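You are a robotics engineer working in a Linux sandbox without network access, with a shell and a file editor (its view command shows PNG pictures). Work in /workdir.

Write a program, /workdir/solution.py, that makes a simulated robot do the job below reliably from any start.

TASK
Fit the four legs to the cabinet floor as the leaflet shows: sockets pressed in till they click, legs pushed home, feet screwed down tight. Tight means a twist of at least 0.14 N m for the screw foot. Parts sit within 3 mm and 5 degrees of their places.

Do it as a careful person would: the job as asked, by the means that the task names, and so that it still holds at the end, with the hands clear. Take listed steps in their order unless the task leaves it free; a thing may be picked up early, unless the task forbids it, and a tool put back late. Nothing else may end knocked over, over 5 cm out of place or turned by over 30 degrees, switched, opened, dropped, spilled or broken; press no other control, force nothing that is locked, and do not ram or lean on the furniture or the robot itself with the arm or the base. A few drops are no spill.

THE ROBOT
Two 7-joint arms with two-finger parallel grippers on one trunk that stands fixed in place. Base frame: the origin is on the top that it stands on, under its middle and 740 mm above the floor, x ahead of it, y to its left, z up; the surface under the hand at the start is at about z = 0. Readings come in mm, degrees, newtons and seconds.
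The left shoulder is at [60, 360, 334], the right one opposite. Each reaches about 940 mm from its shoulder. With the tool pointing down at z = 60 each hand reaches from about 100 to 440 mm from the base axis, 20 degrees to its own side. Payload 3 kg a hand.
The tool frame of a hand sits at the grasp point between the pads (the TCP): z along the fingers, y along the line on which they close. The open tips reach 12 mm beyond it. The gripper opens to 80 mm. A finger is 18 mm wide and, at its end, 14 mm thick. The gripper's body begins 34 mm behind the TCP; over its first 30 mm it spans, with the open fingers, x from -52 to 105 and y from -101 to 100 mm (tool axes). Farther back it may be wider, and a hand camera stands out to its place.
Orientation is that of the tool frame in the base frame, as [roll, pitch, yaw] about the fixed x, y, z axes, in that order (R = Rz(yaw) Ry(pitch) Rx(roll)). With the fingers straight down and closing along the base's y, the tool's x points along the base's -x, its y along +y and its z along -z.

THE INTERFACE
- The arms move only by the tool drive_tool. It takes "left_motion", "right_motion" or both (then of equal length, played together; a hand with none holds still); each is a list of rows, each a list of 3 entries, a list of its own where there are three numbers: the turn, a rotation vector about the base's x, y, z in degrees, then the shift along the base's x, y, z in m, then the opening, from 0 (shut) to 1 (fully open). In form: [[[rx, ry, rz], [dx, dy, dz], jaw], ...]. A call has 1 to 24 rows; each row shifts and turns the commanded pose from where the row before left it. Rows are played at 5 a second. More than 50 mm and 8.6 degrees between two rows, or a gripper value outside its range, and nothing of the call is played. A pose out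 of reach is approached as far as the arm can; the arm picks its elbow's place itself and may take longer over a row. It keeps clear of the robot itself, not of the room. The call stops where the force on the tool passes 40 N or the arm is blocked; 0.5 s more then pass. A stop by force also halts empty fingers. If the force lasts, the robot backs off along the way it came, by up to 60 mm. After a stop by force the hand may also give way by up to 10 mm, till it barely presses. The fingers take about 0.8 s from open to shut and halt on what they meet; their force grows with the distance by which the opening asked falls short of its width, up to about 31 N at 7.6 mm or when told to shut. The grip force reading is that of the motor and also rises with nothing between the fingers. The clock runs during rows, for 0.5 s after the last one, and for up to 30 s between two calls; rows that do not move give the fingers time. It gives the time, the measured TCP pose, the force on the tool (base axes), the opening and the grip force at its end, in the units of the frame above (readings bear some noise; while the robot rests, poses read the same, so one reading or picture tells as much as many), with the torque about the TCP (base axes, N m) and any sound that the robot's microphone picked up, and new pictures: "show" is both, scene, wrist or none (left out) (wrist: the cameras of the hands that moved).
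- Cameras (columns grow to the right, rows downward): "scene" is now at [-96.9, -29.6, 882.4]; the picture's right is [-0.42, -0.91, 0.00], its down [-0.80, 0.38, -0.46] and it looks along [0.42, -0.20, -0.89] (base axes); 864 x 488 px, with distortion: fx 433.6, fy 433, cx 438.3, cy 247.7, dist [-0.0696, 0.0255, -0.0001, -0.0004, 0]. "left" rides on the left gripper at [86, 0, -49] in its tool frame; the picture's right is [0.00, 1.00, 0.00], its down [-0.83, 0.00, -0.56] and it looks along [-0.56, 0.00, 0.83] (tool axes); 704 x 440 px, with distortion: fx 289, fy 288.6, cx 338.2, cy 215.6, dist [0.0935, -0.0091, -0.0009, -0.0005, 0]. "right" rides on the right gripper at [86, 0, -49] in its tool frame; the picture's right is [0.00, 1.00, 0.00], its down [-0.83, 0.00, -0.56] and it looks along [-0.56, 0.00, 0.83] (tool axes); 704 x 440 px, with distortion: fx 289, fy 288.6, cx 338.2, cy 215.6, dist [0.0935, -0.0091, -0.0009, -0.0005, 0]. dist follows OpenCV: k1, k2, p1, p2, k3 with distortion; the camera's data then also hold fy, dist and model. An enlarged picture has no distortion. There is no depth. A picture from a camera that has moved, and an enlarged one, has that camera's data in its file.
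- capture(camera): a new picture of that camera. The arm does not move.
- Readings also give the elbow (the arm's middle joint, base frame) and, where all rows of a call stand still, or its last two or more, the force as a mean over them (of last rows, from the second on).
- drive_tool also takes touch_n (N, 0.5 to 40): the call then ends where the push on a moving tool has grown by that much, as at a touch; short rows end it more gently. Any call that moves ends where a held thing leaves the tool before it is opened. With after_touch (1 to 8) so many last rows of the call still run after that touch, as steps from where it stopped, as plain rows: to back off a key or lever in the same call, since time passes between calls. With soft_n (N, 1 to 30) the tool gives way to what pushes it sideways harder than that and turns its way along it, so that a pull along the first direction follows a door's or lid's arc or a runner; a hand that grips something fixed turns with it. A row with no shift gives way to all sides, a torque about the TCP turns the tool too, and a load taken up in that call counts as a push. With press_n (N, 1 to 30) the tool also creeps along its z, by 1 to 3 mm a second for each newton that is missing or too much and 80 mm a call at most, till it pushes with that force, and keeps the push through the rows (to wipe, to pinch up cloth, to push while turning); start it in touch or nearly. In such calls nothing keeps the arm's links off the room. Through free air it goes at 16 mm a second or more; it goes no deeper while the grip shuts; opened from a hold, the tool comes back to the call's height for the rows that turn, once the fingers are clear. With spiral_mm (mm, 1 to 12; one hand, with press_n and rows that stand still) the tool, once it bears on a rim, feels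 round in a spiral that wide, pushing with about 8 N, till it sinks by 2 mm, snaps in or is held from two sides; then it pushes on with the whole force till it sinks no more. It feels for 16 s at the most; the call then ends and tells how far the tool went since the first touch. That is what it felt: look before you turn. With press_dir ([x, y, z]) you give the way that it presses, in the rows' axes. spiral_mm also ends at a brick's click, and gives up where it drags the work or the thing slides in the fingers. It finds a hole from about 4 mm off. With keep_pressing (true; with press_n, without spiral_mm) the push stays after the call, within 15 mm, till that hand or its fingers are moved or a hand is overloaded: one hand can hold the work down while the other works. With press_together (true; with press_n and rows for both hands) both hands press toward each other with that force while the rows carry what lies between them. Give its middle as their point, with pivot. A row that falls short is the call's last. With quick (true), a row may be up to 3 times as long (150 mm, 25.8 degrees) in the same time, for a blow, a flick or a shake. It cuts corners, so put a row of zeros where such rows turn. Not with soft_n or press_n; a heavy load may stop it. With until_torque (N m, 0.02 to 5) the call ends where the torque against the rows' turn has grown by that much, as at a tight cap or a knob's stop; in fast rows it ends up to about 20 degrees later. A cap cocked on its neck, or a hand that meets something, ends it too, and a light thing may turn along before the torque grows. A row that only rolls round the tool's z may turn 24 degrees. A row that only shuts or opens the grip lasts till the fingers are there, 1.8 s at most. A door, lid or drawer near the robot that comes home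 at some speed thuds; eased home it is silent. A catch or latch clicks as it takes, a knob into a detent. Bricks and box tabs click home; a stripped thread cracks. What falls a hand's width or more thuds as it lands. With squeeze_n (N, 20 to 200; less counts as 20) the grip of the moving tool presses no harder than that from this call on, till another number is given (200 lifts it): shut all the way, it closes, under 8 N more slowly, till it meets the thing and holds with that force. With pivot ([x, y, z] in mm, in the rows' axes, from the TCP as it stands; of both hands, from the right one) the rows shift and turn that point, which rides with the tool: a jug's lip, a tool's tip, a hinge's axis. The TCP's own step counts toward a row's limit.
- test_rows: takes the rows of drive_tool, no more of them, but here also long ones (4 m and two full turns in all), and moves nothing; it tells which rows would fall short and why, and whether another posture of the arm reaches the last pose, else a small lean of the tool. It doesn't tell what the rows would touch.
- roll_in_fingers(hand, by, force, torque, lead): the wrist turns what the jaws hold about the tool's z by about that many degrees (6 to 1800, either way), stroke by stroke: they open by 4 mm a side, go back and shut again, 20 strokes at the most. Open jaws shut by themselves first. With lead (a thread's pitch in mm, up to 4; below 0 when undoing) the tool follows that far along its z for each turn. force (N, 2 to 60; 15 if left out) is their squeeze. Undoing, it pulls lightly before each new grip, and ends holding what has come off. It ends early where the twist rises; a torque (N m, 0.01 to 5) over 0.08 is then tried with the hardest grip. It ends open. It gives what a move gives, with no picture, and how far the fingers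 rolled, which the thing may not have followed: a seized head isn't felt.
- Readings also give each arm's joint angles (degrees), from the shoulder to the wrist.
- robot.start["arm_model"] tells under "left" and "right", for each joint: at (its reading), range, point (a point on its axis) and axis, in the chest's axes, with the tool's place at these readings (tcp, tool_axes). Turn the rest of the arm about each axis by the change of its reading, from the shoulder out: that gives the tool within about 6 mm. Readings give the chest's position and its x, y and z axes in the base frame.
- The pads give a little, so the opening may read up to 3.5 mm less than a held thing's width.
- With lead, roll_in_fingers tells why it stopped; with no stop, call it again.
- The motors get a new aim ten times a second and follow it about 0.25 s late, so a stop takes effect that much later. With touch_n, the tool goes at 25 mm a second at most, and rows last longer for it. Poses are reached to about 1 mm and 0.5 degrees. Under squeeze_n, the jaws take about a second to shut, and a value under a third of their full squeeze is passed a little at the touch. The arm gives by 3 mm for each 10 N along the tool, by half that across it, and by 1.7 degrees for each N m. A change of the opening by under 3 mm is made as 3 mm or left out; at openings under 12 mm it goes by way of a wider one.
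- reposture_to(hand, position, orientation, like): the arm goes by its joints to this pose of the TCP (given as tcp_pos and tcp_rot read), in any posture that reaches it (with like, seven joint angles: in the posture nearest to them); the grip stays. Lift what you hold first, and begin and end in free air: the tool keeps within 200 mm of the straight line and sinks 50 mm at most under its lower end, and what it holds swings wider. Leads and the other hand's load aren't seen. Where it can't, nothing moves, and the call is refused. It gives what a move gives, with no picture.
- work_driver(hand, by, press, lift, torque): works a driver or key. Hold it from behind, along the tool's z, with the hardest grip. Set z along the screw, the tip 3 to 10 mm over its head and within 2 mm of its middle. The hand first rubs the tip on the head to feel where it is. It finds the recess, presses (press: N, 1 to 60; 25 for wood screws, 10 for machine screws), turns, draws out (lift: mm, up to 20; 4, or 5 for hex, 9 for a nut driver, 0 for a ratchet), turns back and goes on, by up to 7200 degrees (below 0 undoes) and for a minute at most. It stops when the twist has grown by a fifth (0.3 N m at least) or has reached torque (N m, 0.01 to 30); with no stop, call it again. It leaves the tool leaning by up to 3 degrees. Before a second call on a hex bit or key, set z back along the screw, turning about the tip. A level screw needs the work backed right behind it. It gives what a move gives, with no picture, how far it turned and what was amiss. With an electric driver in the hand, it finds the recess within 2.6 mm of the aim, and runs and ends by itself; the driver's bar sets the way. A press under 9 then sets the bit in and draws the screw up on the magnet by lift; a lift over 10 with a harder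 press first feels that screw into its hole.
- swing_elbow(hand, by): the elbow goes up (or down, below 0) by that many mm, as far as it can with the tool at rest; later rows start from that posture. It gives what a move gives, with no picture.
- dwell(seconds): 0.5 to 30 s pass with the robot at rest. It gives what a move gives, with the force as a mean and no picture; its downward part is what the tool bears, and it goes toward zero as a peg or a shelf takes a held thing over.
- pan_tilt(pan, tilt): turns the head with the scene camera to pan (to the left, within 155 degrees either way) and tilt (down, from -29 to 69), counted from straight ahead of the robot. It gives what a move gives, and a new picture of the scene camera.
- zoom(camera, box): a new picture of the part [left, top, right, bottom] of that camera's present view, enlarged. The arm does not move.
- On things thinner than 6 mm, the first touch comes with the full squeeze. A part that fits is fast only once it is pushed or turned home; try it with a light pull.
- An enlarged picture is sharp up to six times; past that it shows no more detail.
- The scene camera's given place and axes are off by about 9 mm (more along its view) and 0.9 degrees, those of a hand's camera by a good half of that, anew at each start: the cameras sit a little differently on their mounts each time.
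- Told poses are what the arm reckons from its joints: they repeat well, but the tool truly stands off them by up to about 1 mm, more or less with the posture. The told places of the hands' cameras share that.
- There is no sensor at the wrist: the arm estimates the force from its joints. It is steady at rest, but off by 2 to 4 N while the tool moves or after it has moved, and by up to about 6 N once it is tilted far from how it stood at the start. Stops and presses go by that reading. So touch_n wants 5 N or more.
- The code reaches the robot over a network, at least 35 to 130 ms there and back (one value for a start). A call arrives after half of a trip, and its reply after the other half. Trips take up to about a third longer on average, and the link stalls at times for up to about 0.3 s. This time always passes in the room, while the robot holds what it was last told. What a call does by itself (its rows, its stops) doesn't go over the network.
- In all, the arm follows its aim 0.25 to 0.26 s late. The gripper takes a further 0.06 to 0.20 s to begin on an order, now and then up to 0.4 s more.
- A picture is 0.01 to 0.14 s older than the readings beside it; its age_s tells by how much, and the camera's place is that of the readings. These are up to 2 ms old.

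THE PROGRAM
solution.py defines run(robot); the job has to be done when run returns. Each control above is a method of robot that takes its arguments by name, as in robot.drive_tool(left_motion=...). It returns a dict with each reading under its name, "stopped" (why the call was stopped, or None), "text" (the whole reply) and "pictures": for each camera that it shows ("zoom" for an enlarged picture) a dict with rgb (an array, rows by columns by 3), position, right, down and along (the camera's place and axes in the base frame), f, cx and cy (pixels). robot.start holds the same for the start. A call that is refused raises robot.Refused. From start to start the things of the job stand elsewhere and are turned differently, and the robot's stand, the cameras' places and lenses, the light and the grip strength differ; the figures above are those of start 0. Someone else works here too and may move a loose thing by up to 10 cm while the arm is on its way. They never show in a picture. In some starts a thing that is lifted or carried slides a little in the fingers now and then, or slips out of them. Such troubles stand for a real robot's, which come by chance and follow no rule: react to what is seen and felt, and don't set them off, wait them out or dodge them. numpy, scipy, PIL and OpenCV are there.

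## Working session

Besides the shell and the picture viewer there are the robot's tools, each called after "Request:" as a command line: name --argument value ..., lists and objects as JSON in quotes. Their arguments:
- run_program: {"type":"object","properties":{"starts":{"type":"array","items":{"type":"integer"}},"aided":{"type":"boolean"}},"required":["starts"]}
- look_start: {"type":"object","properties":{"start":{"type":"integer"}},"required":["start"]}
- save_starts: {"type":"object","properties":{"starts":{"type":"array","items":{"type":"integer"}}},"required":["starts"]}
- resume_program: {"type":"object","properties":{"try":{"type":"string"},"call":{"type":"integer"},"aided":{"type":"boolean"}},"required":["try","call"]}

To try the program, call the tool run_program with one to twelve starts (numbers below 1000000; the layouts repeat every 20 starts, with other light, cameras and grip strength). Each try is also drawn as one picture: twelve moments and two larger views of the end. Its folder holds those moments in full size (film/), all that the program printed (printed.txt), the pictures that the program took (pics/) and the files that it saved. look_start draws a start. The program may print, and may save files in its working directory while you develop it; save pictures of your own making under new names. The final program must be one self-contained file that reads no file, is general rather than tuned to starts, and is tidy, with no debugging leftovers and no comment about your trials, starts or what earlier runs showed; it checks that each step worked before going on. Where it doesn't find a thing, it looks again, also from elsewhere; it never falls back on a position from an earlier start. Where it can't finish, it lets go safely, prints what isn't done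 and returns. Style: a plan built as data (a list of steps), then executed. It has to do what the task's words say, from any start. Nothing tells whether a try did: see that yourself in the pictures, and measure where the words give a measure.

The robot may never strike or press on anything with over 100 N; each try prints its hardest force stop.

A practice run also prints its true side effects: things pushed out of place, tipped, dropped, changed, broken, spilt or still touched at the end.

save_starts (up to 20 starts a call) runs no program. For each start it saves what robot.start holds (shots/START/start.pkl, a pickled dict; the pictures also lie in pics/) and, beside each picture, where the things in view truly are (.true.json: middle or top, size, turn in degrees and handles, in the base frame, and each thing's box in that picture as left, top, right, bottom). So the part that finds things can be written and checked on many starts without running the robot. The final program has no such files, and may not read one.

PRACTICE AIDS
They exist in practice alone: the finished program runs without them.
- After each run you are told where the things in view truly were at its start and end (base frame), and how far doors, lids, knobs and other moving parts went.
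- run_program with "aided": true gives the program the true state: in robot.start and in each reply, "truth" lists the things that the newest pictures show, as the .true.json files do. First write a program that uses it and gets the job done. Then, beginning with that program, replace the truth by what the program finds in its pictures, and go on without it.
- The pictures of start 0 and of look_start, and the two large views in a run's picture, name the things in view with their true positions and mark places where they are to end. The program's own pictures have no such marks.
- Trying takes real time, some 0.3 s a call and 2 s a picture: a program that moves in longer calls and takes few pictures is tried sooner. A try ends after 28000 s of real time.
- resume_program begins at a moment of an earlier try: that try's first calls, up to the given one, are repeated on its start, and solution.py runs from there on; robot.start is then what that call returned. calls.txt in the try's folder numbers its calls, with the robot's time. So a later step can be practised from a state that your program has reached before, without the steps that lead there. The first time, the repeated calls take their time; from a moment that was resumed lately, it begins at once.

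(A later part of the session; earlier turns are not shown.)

View /workdir/pics/all0.png

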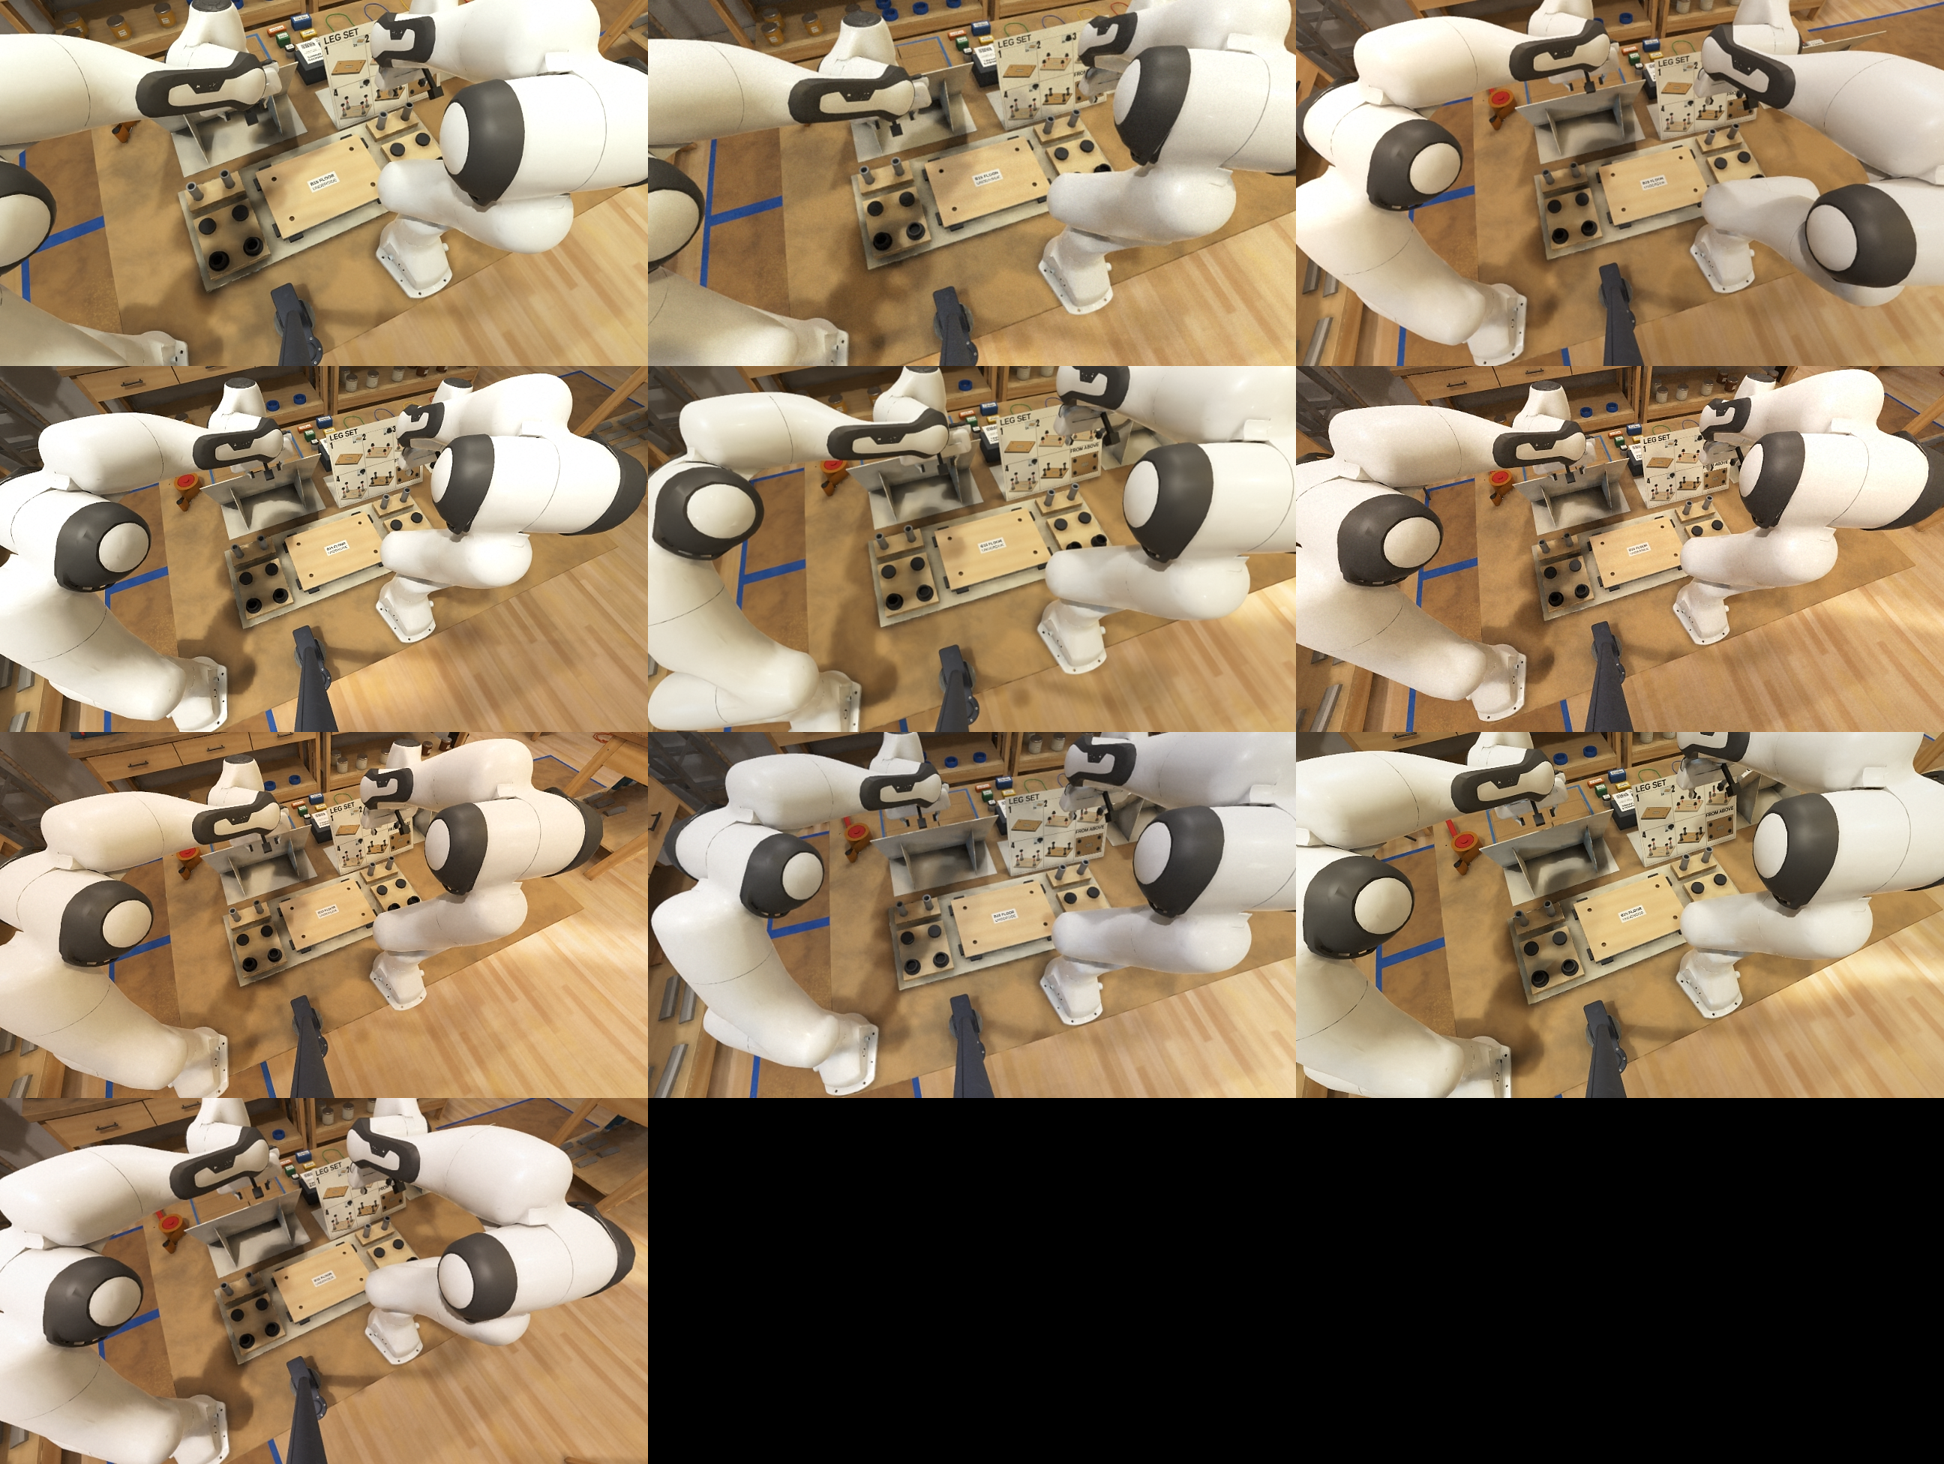

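```bash
mkdir -p /workdir/dev; cd /workdir; cat > dev/base.py <<'EOF'
import numpy as np, cv2, pickle, time
from scipy.spatial.transform import Rotation as Rot
from PIL import Image

def down(yaw=0.0, tilt=0.0):
    return Rot.from_euler('z', yaw, degrees=True) * Rot.from_euler('y', tilt, degrees=True) * Rot.from_euler('xyz', [180, 0, 180], degrees=True)

class R:
    def __init__(s, robot):
        s.robot = robot; s.last = robot.start; s.jaw = {'left': 1.0, 'right': 1.0}; s.n = 0
    def call(s, name, **k):
        r = getattr(s.robot, name)(**k)
        if 'left_tcp_pos' in r: s.last = r
        return r
    def pos(s, h): return np.array(s.last[h + '_tcp_pos'], float)
    def rot(s, h): return Rot.from_euler('xyz', s.last[h + '_tcp_rot'], degrees=True)
    def rows(s, h, p, R=None, jaw=None, step=45., astep=8., n=None):
        d = np.array(p, float) - s.pos(h)
        rv = np.zeros(3) if R is None else (R * s.rot(h).inv()).as_rotvec(degrees=True)
        if jaw is not None: s.jaw[h] = jaw
        n = n or max(1, int(np.ceil(max(np.linalg.norm(d) / step, np.linalg.norm(rv) / astep))))
        return [[list(rv / n), list(d / n / 1000), s.jaw[h]]] * n
    def go(s, h, p, R=None, jaw=None, step=45., verbose=True, **k):
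        rows = s.rows(h, p, R, jaw, step)
        for i in range(0, len(rows), 24):
            r = s.call('drive_tool', **{h + '_motion': rows[i:i + 24]}, **k)
            if r['stopped']: break
        if verbose: s.say(h, 'go', np.round(p, 1))
        return r
    def say(s, h, *a):
        r = s.last
        print(h, *a, '| t', r['t'], r[h + '_tcp_pos'], r[h + '_tcp_rot'], 'F', r[h + '_force'], 'T', r[h + '_torque'], 'w', r[h + '_width'], r[h + '_finger_force'], 'q', r[h + '_joint angles'], 'stop', r['stopped'])
        ex = [l for l in r['text'].split('\n') if not l.startswith(('left_', 'right_', 't:', 'chest', 'head pan'))]
        if ex: print('     ', ex)
    def cap(s, cam, name=None):
        r = s.robot.capture(camera=cam)
        return r['pictures'][cam]
    def zoom(s, cam, box):
        return s.robot.zoom(camera=cam, box=list(box))['pictures']['zoom']
EOF
cat > dev/e1.py <<'EOF'
def run(robot):
    s = R(robot)
    print([a for a in dir(robot) if not a.startswith('_')])
    s.go('left', [430, -60, 330], down())
    s.go('left', [300, 80, 300], down())
    s.go('right', [330, -530, 330], down())
    r = s.go('right', [320, -530, 200], down(), show='both')
    print(r['text'])
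    s.go('right', [250, -530, 170], down(), show='wrist')
    s.go('left', [250, 76, 170], down(), show='wrist')
    s.zoom('left', [130, 0, 570, 275])
    s.go('left', [370, 76, 170], down(), show='wrist')
    s.zoom('left', [130, 0, 570, 275])
    s.go('left', [370, -140, 220], down(), show='wrist')
    s.go('left', [300, 80, 300], down())
    s.go('right', [250, -700, 250], down())
    s.cap('scene')
    s.zoom('scene', [410, 10, 610, 180])
    s.zoom('scene', [230, 220, 390, 390])
    s.go('right', [330, -570, 250], down(0, -45), show='wrist')
    s.zoom('right', [130, 0, 570, 275])
EOF
cat dev/base.py dev/e1.py > solution.py
```

```text
(no output)
```

Request:
run_program --starts '[0]' --aided true

```text
start 0: the program ran to its end; ended at 17 s after 17 calls; force stops 0; side effects: none; picture: runs/003_start0/film.png
truly, at the start (base frame, mm): cabinet leg middle [426.0, 124.0, 62.0], turned -90.0 degrees; cabinet leg middle [426.0, 29.0, 62.0], turned -90.0 degrees; cabinet leg middle [426.0, -481.0, 62.0], turned -90.0 degrees; cabinet leg middle [426.0, -576.0, 62.0], turned -90.0 degrees; leg socket middle [216.0, 124.0, 44.0], turned -90.0 degrees; screw foot middle [321.0, 124.0, 35.0], turned -90.0 degrees; leg socket middle [216.0, 29.0, 44.0], turned -90.0 degrees; screw foot middle [321.0, 29.0, 35.0], turned -90.0 degrees; screw foot middle [321.0, -481.0, 35.0], turned -90.0 degrees; leg socket middle [216.0, -576.0, 44.0], turned -90.0 degrees; screw foot middle [321.0, -576.0, 35.0], turned -90.0 degrees; carton leaflet middle [626.0, -55.0, 133.0], turned 90.0 degrees; legs leaflet middle [589.0, -570.0, 133.0], turned -90.0 degrees; cabinet floor middle [321.0, -226.0, 22.0], turned -90.0 degrees; legs kit board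 middle [321.0, -226.0, 18.0], turned -90.0 degrees
truly, at the end (base frame, mm): cabinet leg middle [426.0, 124.0, 62.0], turned -90.0 degrees; cabinet leg middle [426.0, 29.0, 62.0], turned -90.0 degrees; cabinet leg middle [426.0, -481.0, 62.0], turned -90.0 degrees; cabinet leg middle [426.0, -576.0, 62.0], turned -90.0 degrees; leg socket middle [216.0, 124.0, 44.0], turned -90.0 degrees; screw foot middle [321.0, 124.0, 35.0], turned -90.0 degrees; leg socket middle [216.0, 29.0, 44.0], turned -90.0 degrees; screw foot middle [321.0, 29.0, 35.0], turned -90.0 degrees; leg socket middle [216.0, -481.0, 44.0], turned -90.0 degrees; screw foot middle [321.0, -481.0, 35.0], turned -90.0 degrees; leg socket middle [216.0, -576.0, 44.0], turned -90.0 degrees; screw foot middle [321.0, -576.0, 35.0], turned -90.0 degrees; cabinet floor middle [321.0, -226.0, 22.0], turned -90.0 degrees; legs kit board middle [321.0, -226.0, 18.0], turned -90.0 degrees; carton leaflet middle [626.0, -55.0, 133.0], turned 90.0 degrees; legs leaflet middle [589.0, -570.0, 133.0], turned -90.0 degrees
[250.4, -530.3, 169.4] [-179.5, 0.0, 179.6] F [-0.6, 0.2, 4.3] T [0.13, 0.13, -0.03] w 79.9 0.1 q [-98.1, -96.5, 80.1, 173.8, 80.8, 97.0, -91.6] stop None
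      ["right joints allow a turn about the tool's z of: [210.0, -110.0]"]
left go [250  76 170] | t 9.8 [266.9, 76.8, 213.7] [179.8, -0.1, 179.7] F [0.8, -0.4, 0.9] T [0.1, 0.04, 0.08] w 79.9 0.1 q [47.1, -23.7, 7.5, 162.6, 4.6, 41.3, 50.2] stop None
      ['left hand out of reach, approached as far as the arm can: row 3 (row 3: the arm would meet the other arm; short by 12.0 mm and 0.0 degrees)', "left joints allow a turn about the tool's z of: [0.0, -30.0]"]
left go [370  76 170] | t 11.1 [370.4, 76.7, 169.5] [179.9, -0.1, -179.9] F [-0.8, -0.1, 0.8] T [0.08, -0.06, 0.1] w 79.9 0.1 q [39.9, -4.7, 2.5, 152.1, 0.3, 32.8, 42.3] stop None
      ["left joints allow a turn about the tool's z of: [250.0, -70.0]"]
left go [ 370 -140  220] | t 14.5 [369.5, -33.7, 195.1] [-179.9, 0.0, -179.8] F [-0.5, 0.7, -0.4] T [-0.12, -0.03, 0.03] w 79.9 0.1 q [150.0, -29.0, -97.7, 134.0, -39.4, 49.0, 79.8] stop None
      ['left hand out of reach, approached as far as the arm can: row 3 (row 3: the arm would meet the other arm; short by 21.0 mm and 0.0 degrees)', "left joints allow a turn about the tool's z of: [20.0, -30.0]"]
left go [300  80 300] | t 15.3 [369.7, -33.3, 195.2] [-179.7, 0.1, -179.8] F [-0.4, 0.7, -0.4] T [-0.1, -0.03, 0.02] w 79.9 0.1 q [149.8, -28.9, -97.5, 134.2, -39.4, 48.7, 79.7] stop None
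      ['left hand out of reach, approached as far as the arm can: row 1 (row 1: the arm would meet the other arm; short by 42.0 mm and 0.0 degrees)', "left joints allow a turn about the tool's z of: [20.0, -30.0]"]
right go [ 250 -700  250] | t 16.1 [250.0, -530.3, 169.3] [-179.6, -0.1, 179.6] F [-0.3, 0.8, 2.7] T [0.02, 0.14, -0.06] w 79.9 0.0 q [-98.2, -96.4, 80.0, 173.8, 80.7, 97.0, -91.7] stop None
      ['right hand out of reach, approached as far as the arm can: row 1 (row 1: the arm would meet the other arm; short by 37.0 mm and 0.0 degrees)', "right joints allow a turn about the tool's z of: [0.0, -110.0]"]
right go [ 330 -570  250] | t 17.0 [250.1, -530.3, 169.3] [-179.6, -0.1, 179.6] F [-0.2, 0.7, 2.7] T [0.01, 0.15, -0.06] w 79.9 0.2 q [-98.2, -96.4, 80.0, 173.8, 80.7, 97.0, -91.7] stop None
      ['right hand out of reach, approached as far as the arm can: row 1 (row 1: the arm would meet the other arm; short by 20.0 mm and 8.0 degrees)', "right joints allow a turn about the tool's z of: [0.0, -110.0]"]
```

```bash
cd /workdir; cat runs/003_start0/printed.txt; ls runs/003_start0 runs/003_start0/*/; cat runs/003_start0/calls.txt | cut -c1-200
```

```text
['Refused', 'start']
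left go [430 -60 330] | t 1.2 [429.9, -59.8, 330.0] [-179.9, 0.1, -179.9] F [-1.0, -0.6, -0.8] T [0.15, -0.02, 0.05] w 79.9 0.0 q [43.8, 2.1, 4.8, 116.3, -0.2, 61.5, 48.9] stop None
      ["left joints allow a turn about the tool's z of: [250.0, -70.0]"]
left go [300  80 300] | t 2.9 [300.1, 80.5, 300.1] [-179.9, 0.0, -179.9] F [0.6, -1.4, 0.9] T [0.31, 0.03, 0.08] w 79.9 0.1 q [44.0, -30.0, 5.2, 153.2, 3.2, 56.6, 46.8] stop None
      ["left joints allow a turn about the tool's z of: [310.0, -110.0]"]
right go [ 330 -530  330] | t 3.8 [329.4, -530.3, 330.4] [179.8, 0.2, -179.9] F [-0.7, -0.9, 1.7] T [0.11, 0.15, 0.03] w 79.9 0.0 q [-31.1, -42.6, -1.3, 157.2, -0.7, 65.3, -31.8] stop None
      ["right joints allow a turn about the tool's z of: [210.0, -230.0]"]
right go [ 320 -530  200] | t 5.0 [320.6, -529.8, 199.9] [179.9, -0.1, -179.9] F [-0.3, 0.5, 4.4] T [-0.17, 0.04, 0.0] w 79.9 0.1 q [-31.0, -29.9, -2.5, 170.0, -2.0, 40.0, -31.8] stop None
      ["right joints allow a turn about the tool's z of: [200.0, -220.0]"]
t: 5.0
left_tcp_pos: [300.3, 80.2, 300.2]
left_tcp_rot: [-179.9, 0.0, -179.9]
left_force: [0.8, -1.5, 0.6]
left_torque: [0.31, 0.08, 0.07]
left_width: 79.9
left_finger_force: 0.1
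left_joint angles: [44.0, -29.9, 5.2, 153.1, 3.2, 56.7, 46.9]
left_elbow: [-7.0, 415.1, 648.9]
right_tcp_pos: [320.6, -529.8, 199.9]
right_tcp_rot: [179.9, -0.1, -179.9]
right_force: [-0.3, 0.5, 4.4]
right_torque: [-0.17, 0.04, 0.0]
right_width: 79.9
right_finger_force: 0.1
right_joint angles: [-31.0, -29.9, -2.5, 170.0, -2.0, 40.0, -31.8]
right_elbow: [-16.2, -319.0, 649.2]
right joints allow a turn about the tool's z of: [200.0, -220.0]
chest position: [0.0, 0.2, 334.1]
chest axes: [[1.0, 0.0, 0.0], [0.0, 1.0, 0.0], [0.0, 0.0, 1.0]]
head pan, tilt: [-25.1, 62.5]
right go [ 250 -530  170] | t 8.7 [250.4, -530.3, 169.4] [-179.5, 0.0, 179.6] F [-0.6, 0.2, 4.3] T [0.13, 0.13, -0.03] w 79.9 0.1 q [-98.1, -96.5, 80.1, 173.8, 80.8, 97.0, -91.6] stop None
      ["right joints allow a turn about the tool's z of: [210.0, -110.0]"]
left go [250  76 170] | t 9.8 [266.9, 76.8, 213.7] [179.8, -0.1, 179.7] F [0.8, -0.4, 0.9] T [0.1, 0.04, 0.08] w 79.9 0.1 q [47.1, -23.7, 7.5, 162.6, 4.6, 41.3, 50.2] stop None
      ['left hand out of reach, approached as far as the arm can: row 3 (row 3: the arm would meet the other arm; short by 12.0 mm and 0.0 degrees)', "left joints allow a turn about the tool's z of: [0.0, -30.0]"]
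left go [370  76 170] | t 11.1 [370.4, 76.7, 169.5] [179.9, -0.1, -179.9] F [-0.8, -0.1, 0.8] T [0.08, -0.06, 0.1] w 79.9 0.1 q [39.9, -4.7, 2.5, 152.1, 0.3, 32.8, 42.3] stop None
      ["left joints allow a turn about the tool's z of: [250.0, -70.0]"]
left go [ 370 -140  220] | t 14.5 [369.5, -33.7, 195.1] [-179.9, 0.0, -179.8] F [-0.5, 0.7, -0.4] T [-0.12, -0.03, 0.03] w 79.9 0.1 q [150.0, -29.0, -97.7, 134.0, -39.4, 49.0, 79.8] stop None
      ['left hand out of reach, approached as far as the arm can: row 3 (row 3: the arm would meet the other arm; short by 21.0 mm and 0.0 degrees)', "left joints allow a turn about the tool's z of: [20.0, -30.0]"]
left go [300  80 300] | t 15.3 [369.7, -33.3, 195.2] [-179.7, 0.1, -179.8] F [-0.4, 0.7, -0.4] T [-0.1, -0.03, 0.02] w 79.9 0.1 q [149.8, -28.9, -97.5, 134.2, -39.4, 48.7, 79.7] stop None
      ['left hand out of reach, approached as far as the arm can: row 1 (row 1: the arm would meet the other arm; short by 42.0 mm and 0.0 degrees)', "left joints allow a turn about the tool's z of: [20.0, -30.0]"]
right go [ 250 -700  250] | t 16.1 [250.0, -530.3, 169.3] [-179.6, -0.1, 179.6] F [-0.3, 0.8, 2.7] T [0.02, 0.14, -0.06] w 79.9 0.0 q [-98.2, -96.4, 80.0, 173.8, 80.7, 97.0, -91.7] stop None
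      ['right hand out of reach, approached as far as the arm can: row 1 (row 1: the arm would meet the other arm; short by 37.0 mm and 0.0 degrees)', "right joints allow a turn about the tool's z of: [0.0, -110.0]"]
right go [ 330 -570  250] | t 17.0 [250.1, -530.3, 169.3] [-179.6, -0.1, 179.6] F [-0.2, 0.7, 2.7] T [0.01, 0.15, -0.06] w 79.9 0.2 q [-98.2, -96.4, 80.0, 173.8, 80.7, 97.0, -91.7] stop None
      ['right hand out of reach, approached as far as the arm can: row 1 (row 1: the arm would meet the other arm; short by 20.0 mm and 8.0 degrees)', "right joints allow a turn about the tool's z of: [0.0, -110.0]"]
runs/003_start0:
calls.txt
film
film.png
pics
printed.txt
solution.py

runs/003_start0/film/:
00_0s.png
01_0s.png
02_5s.png
03_5s.png
04_5s.png
05_11s.png
06_11s.png
07_16s.png
08_16s.png
09_16s.png
10_17s.png
11_17s.png

runs/003_start0/pics/:
000_left.json
000_left.png
000_right.json
000_right.png
000_scene.json
000_scene.png
004_right.json
004_right.png
004_scene.json
004_scene.png
005_right.json
005_right.png
006_left.json
006_left.png
007_zoom.json
007_zoom.png
008_left.json
008_left.png
010_zoom.json
010_zoom.png
011_left.json
011_left.png
014_scene.json
014_scene.png
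015_zoom.json
015_zoom.png
016_zoom.json
016_zoom.png
017_right.json
017_right.png
018_zoom.json
018_zoom.png
1 1.2 s drive_tool
2 2.9 s drive_tool
3 3.8 s drive_tool
4 5.0 s drive_tool
5 8.7 s drive_tool
6 9.8 s drive_tool
7 9.9 s zoom
8 11.1 s drive_tool
9 11.1 s zoom
10 14.5 s drive_tool
11 15.3 s drive_tool
12 16.1 s drive_tool
13 16.1 s capture
14 16.2 s zoom
15 16.2 s zoom
16 17.0 s drive_tool
17 17.0 s zoom
```

View /workdir/runs/003_start0/film.png

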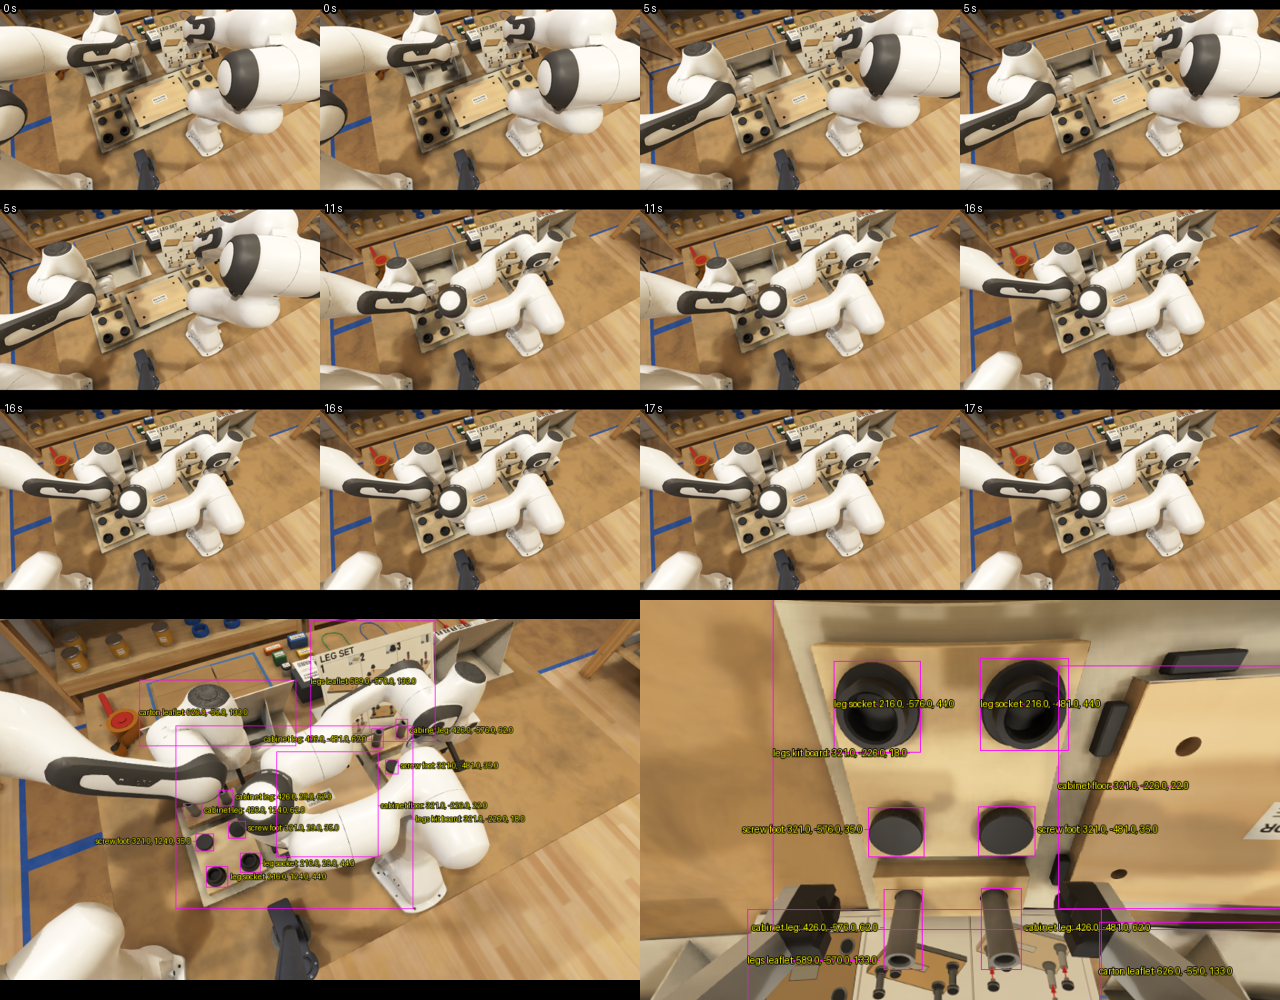

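View /workdir/runs/003_start0/pics/015_zoom.png

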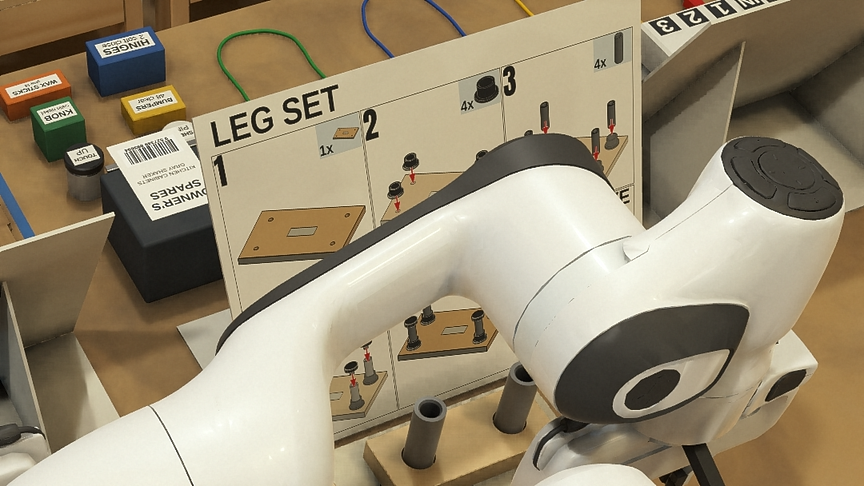

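View /workdir/runs/003_start0/pics/007_zoom.png

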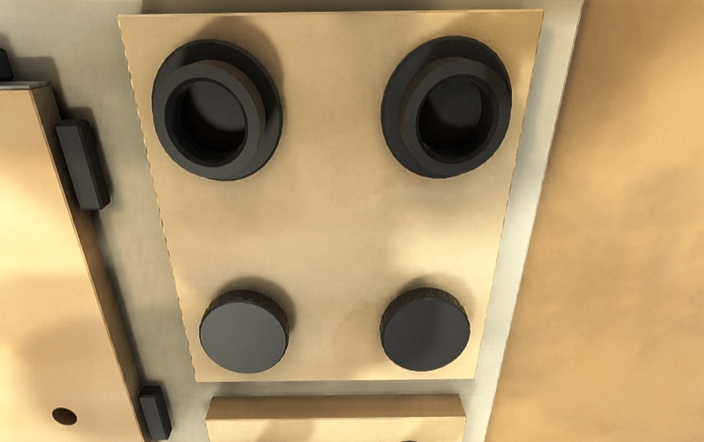

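View /workdir/runs/003_start0/pics/010_zoom.png

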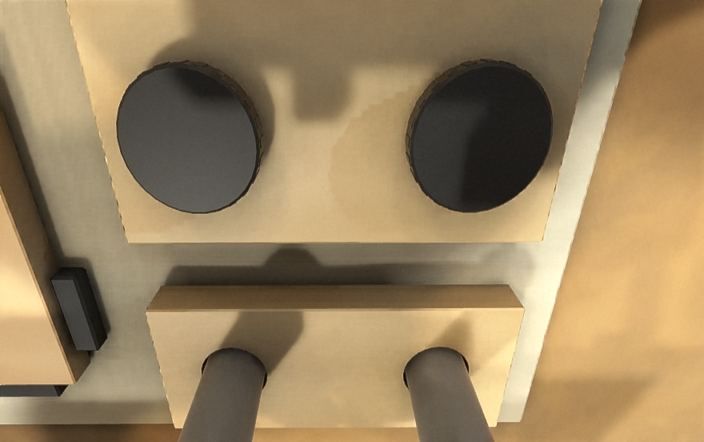

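View /workdir/runs/003_start0/pics/004_right.png

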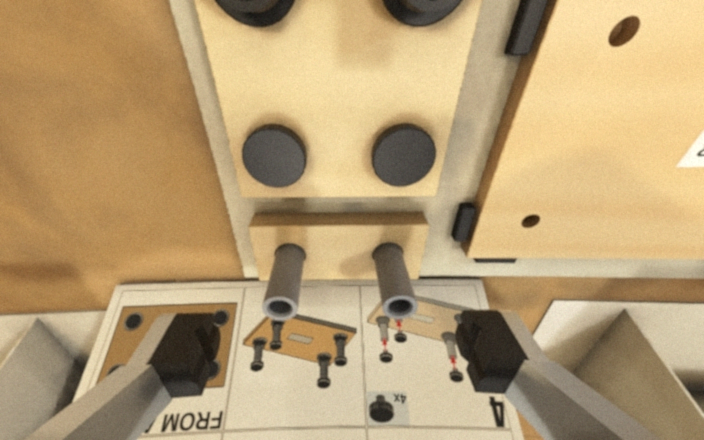

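```bash
cd /workdir; cat runs/003_start0/pics/007_zoom.json; echo; cat > dev/cam.py <<'EOF'
import numpy as np, cv2, json
from PIL import Image
def load(path):
    p=json.load(open(path.replace('.png','.json'))); p['rgb']=np.array(Image.open(path).convert('RGB')); return p
def K(p): return np.array([[p['f'],0,p['cx']],[0,p.get('fy',p['f']),p['cy']],[0,0,1.]])
def axes(p): return np.array([p['right'],p['down'],p['along']],float).T
def rays(p,uv):
    uv=np.array(uv,float).reshape(-1,1,2)
    n=cv2.undistortPointsIter(uv,K(p),np.array(p.get('dist',[0]*5),float),None,None,(3,30,1e-8)).reshape(-1,2)
    return np.c_[n,np.ones(len(n))]@axes(p).T
def onplane(p,uv,z):
    d=rays(p,uv); o=np.array(p['position']); return o+d*((z-o[2])/d[:,2])[:,None]
def project(p,X):
    c=(np.array(X,float).reshape(-1,3)-p['position'])@axes(p)
    return cv2.projectPoints(c,np.zeros(3),np.zeros(3),K(p),np.array(p.get('dist',[0]*5),float))[0].reshape(-1,2)
EOF
cat > dev/kin.py <<'EOF'
import numpy as np, pickle
from scipy.spatial.transform import Rotation as Rot
from scipy.optimize import least_squares
d=pickle.load(open('/workdir/shots/0/start.pkl','rb'))
M=d['arm_model']; CH=np.array([0,0,334.])
def fk(h,q):
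    m=M[h]; R=np.eye(3); t=np.zeros(3); pts=[]
    for i in range(7):
        p=np.array(m['point'][i]); a=np.array(m['axis'][i]); a=a/np.linalg.norm(a)
        pts.append(R@p+t+CH)
        r=Rot.from_rotvec(a*np.radians(q[i]-m['at'][i])).as_matrix()
        t=t+R@(p-r@p); R=R@r
    return R@np.array(m['tcp'])+t+CH, R@np.array(m['tool_axes']).T, np.array(pts)
def ik(h,p,R,q0,w=0.02):
    lo,hi=np.array(M[h]['range']).T
    def f(q):
        P,Rr,_=fk(h,q)
        return np.r_[P-p,200*Rot.from_matrix(Rr@R.T).as_rotvec(),w*(q-q0)]
    r=least_squares(f,np.clip(q0,lo+2.1,hi-2.1),bounds=(lo+2,hi-2))
    return r.x,np.linalg.norm(r.fun[:6])
def down(yaw=0.0, tilt=0.0):
    return (Rot.from_euler('z', yaw, degrees=True) * Rot.from_euler('y', tilt, degrees=True) * Rot.from_euler('xyz', [180, 0, 180], degrees=True)).as_matrix()
EOF
cd dev; python3 -c "
from cam import *
np.set_printoptions(suppress=True,precision=1,linewidth=200)
p=load('../runs/003_start0/pics/004_right.png')
print(onplane(p,[[624,31],[531,221],[472,258]],31))
p=load('../runs/003_start0/pics/007_zoom.png')
print(onplane(p,[[64,416]],31))
print('tray',onplane(p,[[118,15],[543,10],[196,380],[473,379]],36))
print('cup',onplane(p,[[158,125],[260,125],[165,125],[245,125]],62))
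print('flange',onplane(p,[[151,110],[283,110]],42))
print('foot',onplane(p,[[200,335],[288,335]],51))
from kin import *
print(fk('right',[-98.1, -96.5, 80.1, 173.8, 80.8, 97.0, -91.6]))
for P in [(216,-481,55),(216,-576,55),(216,-481,120),(241,-366,55),(241,-366,130),(241,-366,180),(321,-481,50),(321,-481,110),(321,-481,170)]:
  for q0 in ([-98.1, -96.5, 80.1, 170, 80.8, 97.0, -91.6],[30, -96.5, -80.1, 170, -80.8, 97.0, 30],[-30,-10,0,165,0,25,-30],[-120,90,80,165,-80,90,0]):
    q,e=ik('right',np.array(P),down(),np.array(q0,float))
    print(P,q,round(e,1),fk('right',q)[2][[3,4]].ravel())
"

```

```text
{"position": [180.7, 76.8, 263.0], "right": [0.0054, 1.0, 0.0021], "down": [0.8273, -0.0058, 0.5619], "along": [0.5619, -0.0012, -0.8273], "f": 480.8, "cx": 334.2, "cy": 342.9, "age_s": 0.032}
[[ 249.1 -359.1   31. ]
 [ 388.2 -357.5   31. ]
 [ 433.2 -396.7   31. ]]
[[394.5 -99.3  31. ]]
tray [[179.8  -6.9  36. ]
 [179.1 158.4  36. ]
 [361.3  -6.8  36. ]
 [361.7 159.9  36. ]]
cup [[215.    9.   62. ]
 [215.3  48.4  62. ]
 [215.1  11.7  62. ]
 [215.2  42.6  62. ]]
flange [[212.7   0.6  42. ]
 [213.   55.7  42. ]]
foot [[319.2   5.8  51. ]
 [319.5  52.2  51. ]]
(array([ 250.3, -530.3,  169.4]), array([[-1.,  0., -0.],
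       [ 0.,  1., -0.],
       [ 0., -0., -1.]]), array([[  60. , -360. ,  334. ],
       [  60. , -360. ,  334. ],
       [ 104.2,  -49.1,  298.2],
       [ 184.9,  -59. ,  312.2],
       [ 253.5, -440.5,  375.5],
       [ 253.5, -440.5,  375.5],
       [ 250.3, -529.4,  269.3]]))
(216, -481, 55) [-162.    -8.3  151.5  172.   116.3    2.3 -126.4] 10.9 [ 184.1 -361.   636.1  264.8 -402.5  254. ]
(216, -481, 55) [  97.9   -7.3 -162.   172.  -115.5    0.9   51.3] 9.0 [ 101.7 -473.1  637.6  154.2 -547.4  255.5]
(216, -481, 55) [  -4.9    9.3  -55.1  172.  -108.9   -8.1   49.4] 0.2 [ 151.5 -435.9  638.2  158.6 -547.8  261.8]
(216, -481, 55) [ -15.7   10.2  -40.3  166.7 -128.8   -8.5   73.5] 0.3 [ 159.3 -443.4  633.8  190.7 -565.3  261.8]
(216, -576, 55) [-112.6  -92.3  109.1  170.7  109.2   89.2 -103.8] 0.0 [ 253.   -99.5  294.3  237.  -490.6  262. ]
(216, -576, 55) [   7.5  -83.  -106.9  170.1 -105.5   80.2   -2.1] 0.0 [-243.5 -479.8  349.   128.1 -572.8  262. ]
(216, -576, 55) [  9.    7.4 -44.9 172.   62.5   5.9 -98.1] 0.2 [ 166.6 -402.1  639.9  228.3 -489.   261.8]
(216, -576, 55) [-162.    49.    76.2  168.8  -93.8   47.3    3.1] 0.0 [-154.1 -513.9  526.7  128.2 -580.8  262. ]
(216, -481, 120) [-96.4 -97.   91.4 172.   84.3 103.5 -89.7] 48.3 [ 176.6  -57.6  293.4  270.3 -436.8  335.2]
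(216, -481, 120) [ 20.8 -97.  -91.4 172.  -84.3 103.5  14.1] 48.4 [-203.8 -548.3  293.5  186.7 -544.7  335.2]
(216, -481, 120) [ 20.8 -97.  -91.4 172.  -84.3 103.5  14.1] 48.4 [-203.8 -548.3  293.5  186.7 -544.8  335.2]
(216, -481, 120) [-159.3   97.    88.6  172.   -84.3  103.5   14.1] 48.3 [-203.9 -548.2  293.6  186.6 -544.6  335.2]
(241, -366, 55) [-137.8   -7.1  162.   172.   126.6    0.4 -102.3] 9.6 [ 163.8 -300.1  637.9  252.4 -276.   256. ]
(241, -366, 55) [ 133.9   -7.1 -162.   172.  -126.8    0.4   98.5] 9.6 [ 159.7 -426.6  637.8  246.4 -456.5  255.9]
(241, -366, 55) [-21.1   7.   42.1 172.  120.5  -5.5 -99.8] 0.1 [ 172.6 -344.2  640.2  256.  -279.3  261.9]
(241, -366, 55) [  13.3    6.8  -38.3  172.  -121.    -5.    96.3] 0.7 [ 170.7 -386.3  640.2  250.1 -453.7  261.4]
(241, -366, 130) [-60.9 -97.   87.9 172.   79.2 105.5 -54.8] 58.6 [ -20.7  -45.5  298.4  275.  -299.1  348.3]
(241, -366, 130) [ 57.1 -97.  -87.9 172.  -79.2 105.5  51. ] 58.7 [ -41.1 -668.6  298.5  270.6 -434.9  348.3]
(241, -366, 130) [-60.9 -97.   87.9 172.   79.2 105.5 -54.8] 58.6 [ -20.8  -45.5  298.4  275.  -299.1  348.3]
(241, -366, 130) [-122.9   97.    92.   172.   -79.2  105.5   51. ] 58.6 [ -41.3 -668.5  298.5  270.5 -434.9  348.3]
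(241, -366, 180) [-61.5 -97.   72.3 172.   65.3 106.8 -55.6] 51.2 [ -22.1  -44.2  320.3  263.3 -300.   406. ]
(241, -366, 180) [ 57.7 -97.  -72.3 172.  -65.3 106.8  51.9] 51.3 [ -42.6 -669.8  320.4  259.  -433.3  406.1]
(241, -366, 180) [-61.5 -97.   72.3 172.   65.3 106.8 -55.6] 51.2 [ -22.1  -44.2  320.3  263.3 -300.   406.1]
(241, -366, 180) [-122.3   97.   107.7  172.   -65.3  106.8   51.8] 51.2 [ -42.8 -669.7  320.5  258.9 -433.3  406.1]
(321, -481, 50) [-90.  -88.  107.4 166.4 106.5  84.  -77. ] 0.0 [ 138.8  -43.3  320.5  301.2 -395.3  257. ]
(321, -481, 50) [  39.1  -91.3 -108.1  166.7 -107.9   87.2   26.4] 0.0 [-135.2 -619.8  301.   242.2 -520.1  257. ]
(321, -481, 50) [-43.8   6.6   8.9 172.  -34.    1.8  -1. ] 0.1 [ 153.4 -431.9  638.6  233.1 -479.5  257. ]
(321, -481, 50) [-139.1   86.2   72.8  166.3 -105.8   82.3   27.7] 0.0 [-128.1 -627.   330.7  243.  -521.8  257. ]
(321, -481, 110) [-87.8 -92.1  94.4 168.6  94.8  91.2 -76.4] 0.0 [ 130.1  -41.5  316.1  300.3 -395.5  317. ]
(321, -481, 110) [ 37.9 -93.2 -94.7 168.6 -95.2  92.2  26.6] 0.0 [-137.9 -618.8  309.9  242.3 -520.3  317. ]
(321, -481, 110) [-77.4 -24.4  69.7 172.   55.3  28.1 -61.3] 0.1 [ 112.9 -241.2  633.6  278.9 -403.9  317. ]
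(321, -481, 110) [-141.7   88.2   86.2  168.5  -93.3   87.5   26.9] 0.0 [-136.7 -620.7  338.7  242.5 -520.7  317. ]
(321, -481, 170) [-89.6 -96.9  81.  167.8  82.7  98.7 -77.4] 0.0 [ 139.3  -44.2  308.5  301.7 -395.2  377. ]
(321, -481, 170) [ 39.5 -94.8 -80.7 167.8 -81.9  96.7  27.4] 0.0 [-132.1 -623.8  320.7  242.8 -521.4  377. ]
(321, -481, 170) [-67.3 -42.3  55.9 172.   49.4  47.2 -58.2] 0.1 [  54.  -169.   598.8  274.8 -406.3  377. ]
(321, -481, 170) [-141.2   91.   100.   168.   -80.4   93.    26.9] 0.0 [-135.6 -621.4  343.   242.5 -520.7  377. ]
```

```bash
cd /workdir; cat >> dev/base.py <<'EOF'
    def truth(s, name=None):
        r = s.robot.capture(camera='scene')
        for t in r.get('truth', []):
            if t['name'] in ('cabinet leg', 'leg socket', 'screw foot', 'cabinet floor') and (name is None or name == t['name']):
                c = t['centre']
                if -410 < c[1] < -40: print('      truth', {k: v for k, v in t.items() if k not in ('box',)})
    def zoomat(s, cam, P, half, pic=None):
        p = pic or s.cap(cam)
        c = (np.array(P, float) - p['position']) @ np.array([p['right'], p['down'], p['along']]).T
        Km = np.array([[p['f'], 0, p['cx']], [0, p['fy'], p['cy']], [0, 0, 1.]])
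        u, v = cv2.projectPoints(c[None], np.zeros(3), np.zeros(3), Km, np.array(p['dist'], float))[0].ravel()
        H, W = p['rgb'].shape[:2]
        hw = half; hh = half * H / W
        u = min(max(u, hw), W - hw); v = min(max(v, hh), H - hh)
        return s.zoom(cam, [float(u - hw), float(v - hh), float(u + hw), float(v + hh)])
    def grip(s, h, jaw, n=1, **k):
        s.jaw[h] = jaw
        r = s.call('drive_tool', **{h + '_motion': [[[0, 0, 0], [0, 0, 0], jaw]] * n}, **k)
        s.say(h, 'grip', jaw); return r
    def still(s, h, n=5, **k):
        r = s.call('drive_tool', **{h + '_motion': [[[0, 0, 0], [0, 0, 0], s.jaw[h]]] * n}, **k)
        s.say(h, 'still', k); return r
EOF
cat > dev/e2.py <<'EOF'
def run(robot):
    s = R(robot)
    s.go('left', [430, -60, 330], down())
    s.go('left', [300, 80, 300], down())
    s.go('right', [330, -530, 330], down())
    s.go('right', [250, -720, 330], down(-50))
    s.cap('scene')
    s.zoom('scene', [410, 10, 610, 180])
    h = 'left'
    s.go(h, [216, 29, 120], down(-30), show='wrist')
    s.go(h, [216, 29, 70], down(-30), jaw=0.65)
    s.go(h, [216, 29, 45], down(-30), step=3, touch_n=6, show='wrist')
    s.go(h, s.pos(h) + [0, 0, 2])
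    s.grip(h, 0, show='wrist')
    s.go(h, s.pos(h) + [0, 0, 40], step=10, show='wrist')
    s.zoom('left', [200, 240, 480, 415])
    s.go(h, [251, -91, 200], down(-30))
    s.go(h, [330, -250, 200], down(-90, -45))
    s.go('right', [330, -560, 250], down(90, -30))
    s.zoomat('right', s.pos('left'), 100)
    s.go('right', [250, -720, 330], down(-50))
    s.go(h, [251, -91, 120], down(-30), show='wrist')
    s.go(h, [251, -91, 70], down(-30), show='wrist')
    s.go(h, [251, -91, 40], down(-30), step=2, touch_n=6, show='wrist')
    s.truth()
    s.still(h, press_n=10)
    s.truth()
    s.still(h, press_n=20)
    s.truth()
    s.still(h, press_n=30)
    s.truth()
    s.grip(h, 0.7)
    s.go(h, s.pos(h) + [0, 0, 80], show='wrist')
    s.truth()
EOF
cat dev/base.py dev/e2.py > solution.py
```

```text
(no output)
```

Request:
run_program --starts '[0]' --aided true

```text
start 0: the program ran to its end; ended at 40 s after 32 calls; force stops 0; side effects: none; picture: runs/004_start0/film.png
truly, at the start (base frame, mm): cabinet leg middle [426.0, 124.0, 62.0], turned -90.0 degrees; cabinet leg middle [426.0, 29.0, 62.0], turned -90.0 degrees; cabinet leg middle [426.0, -481.0, 62.0], turned -90.0 degrees; cabinet leg middle [426.0, -576.0, 62.0], turned -90.0 degrees; leg socket middle [216.0, 124.0, 44.0], turned -90.0 degrees; screw foot middle [321.0, 124.0, 35.0], turned -90.0 degrees; leg socket middle [216.0, 29.0, 44.0], turned -90.0 degrees; screw foot middle [321.0, 29.0, 35.0], turned -90.0 degrees; screw foot middle [321.0, -481.0, 35.0], turned -90.0 degrees; leg socket middle [216.0, -576.0, 44.0], turned -90.0 degrees; screw foot middle [321.0, -576.0, 35.0], turned -90.0 degrees; carton leaflet middle [626.0, -55.0, 133.0], turned 90.0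 degrees; legs leaflet middle [589.0, -570.0, 133.0], turned -90.0 degrees; cabinet floor middle [321.0, -226.0, 22.0], turned -90.0 degrees; legs kit board middle [321.0, -226.0, 18.0], turned -90.0 degrees
truly, at the end (base frame, mm): cabinet leg middle [426.0, 124.0, 62.0], turned -90.0 degrees; cabinet leg middle [426.0, 29.0, 62.0], turned -90.0 degrees; cabinet leg middle [426.0, -481.0, 62.0], turned -90.0 degrees; cabinet leg middle [426.0, -576.0, 62.0], turned -90.0 degrees; leg socket middle [216.0, 124.0, 44.0], turned -90.0 degrees; screw foot middle [321.0, 124.0, 35.0], turned -90.0 degrees; leg socket middle [251.0, -100.0, 48.0], turned -90.0 degrees; screw foot middle [321.0, 29.0, 35.0], turned -90.0 degrees; screw foot middle [321.0, -481.0, 35.0], turned -90.0 degrees; screw foot middle [321.0, -576.0, 35.0], turned -90.0 degrees; cabinet floor middle [321.0, -226.0, 22.0], turned -90.0 degrees; legs kit board middle [321.0, -226.0, 18.0], turned -90.0 degrees; carton leaflet middle [626.0, -55.0, 133.0], turned 90.0 degrees; legs leaflet middle [589.0, -570.0, 133.0], turned -90.0 degrees
31.0]}
left still {'press_n': 10} | t 33.8 [251.2, -91.5, 62.3] [179.7, 0.0, 150.2] F [-1.7, 2.7, 11.6] T [0.26, 0.07, 0.05] w 39.2 31.2 q [73.1, 21.1, -5.3, 138.3, 4.7, 20.9, 34.0] stop None
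      ["left joints allow a turn about the tool's z of: [290.0, -120.0]"]
      truth {'name': 'leg socket', 'centre': [250.0, -91.0, 49.0], 'size': [53.0, 53.0, 37.0], 'yaw': -90.0, 'tilt': 0, 'foot_top_z': [31.0, 68.0]}
      truth {'name': 'cabinet floor', 'centre': [321.0, -226.0, 22.0], 'size': [350.0, 230.0, 19.0], 'yaw': -90.0, 'tilt': 0, 'foot_top_z': [12.0, 31.0]}
left still {'press_n': 20} | t 35.4 [251.3, -91.6, 62.2] [179.8, 0.2, 150.2] F [-1.5, 2.7, 18.4] T [0.22, 0.04, 0.05] w 39.2 31.5 q [73.0, 21.1, -5.2, 138.4, 4.7, 20.6, 34.0] stop None
      ["left joints allow a turn about the tool's z of: [290.0, -120.0]"]
      truth {'name': 'leg socket', 'centre': [250.0, -91.0, 49.0], 'size': [53.0, 53.0, 37.0], 'yaw': -90.0, 'tilt': 0, 'foot_top_z': [31.0, 68.0]}
      truth {'name': 'cabinet floor', 'centre': [321.0, -226.0, 22.0], 'size': [350.0, 230.0, 19.0], 'yaw': -90.0, 'tilt': 0, 'foot_top_z': [12.0, 31.0]}
left still {'press_n': 30} | t 37.0 [251.4, -92.2, 62.3] [179.7, 0.2, 150.2] F [-3.3, 6.7, 31.0] T [0.4, 0.04, 0.08] w 39.2 31.3 q [73.2, 21.2, -5.4, 138.2, 4.4, 20.9, 34.3] stop None
      ["left joints allow a turn about the tool's z of: [290.0, -120.0]"]
      truth {'name': 'leg socket', 'centre': [251.0, -92.0, 49.0], 'size': [53.0, 53.0, 37.0], 'yaw': -90.0, 'tilt': 1, 'foot_top_z': [30.0, 69.0]}
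      truth {'name': 'cabinet floor', 'centre': [321.0, -226.0, 22.0], 'size': [350.0, 230.0, 19.0], 'yaw': -90.0, 'tilt': 0, 'foot_top_z': [12.0, 31.0]}
left grip 0.7 | t 38.5 [251.4, -92.1, 62.2] [179.6, 0.1, 150.2] F [0.2, -0.4, -0.5] T [0.22, 0.02, 0.1] w 56.5 0.0 q [73.2, 21.2, -5.4, 138.2, 4.4, 20.9, 34.3] stop None
      ["left joints allow a turn about the tool's z of: [290.0, -120.0]"]
left go [251.4 -92.1 142.2] | t 39.4 [250.9, -90.1, 130.6] [-179.9, 0.2, 150.2] F [-1.1, -0.8, -1.1] T [0.16, -0.12, -0.02] w 56.5 0.1 q [73.3, 10.5, -6.1, 139.9, 2.2, 29.4, 35.7] stop None
      ["left joints allow a turn about the tool's z of: [250.0, -90.0]"]
      truth {'name': 'leg socket', 'centre': [251.0, -100.0, 48.0], 'size': [53.0, 53.0, 37.0], 'yaw': -90.0, 'tilt': 12, 'foot_top_z': [24.0, 72.0]}
      truth {'name': 'cabinet floor', 'centre': [321.0, -226.0, 22.0], 'size': [350.0, 230.0, 19.0], 'yaw': -90.0, 'tilt': 0, 'foot_top_z': [12.0, 31.0]}
```

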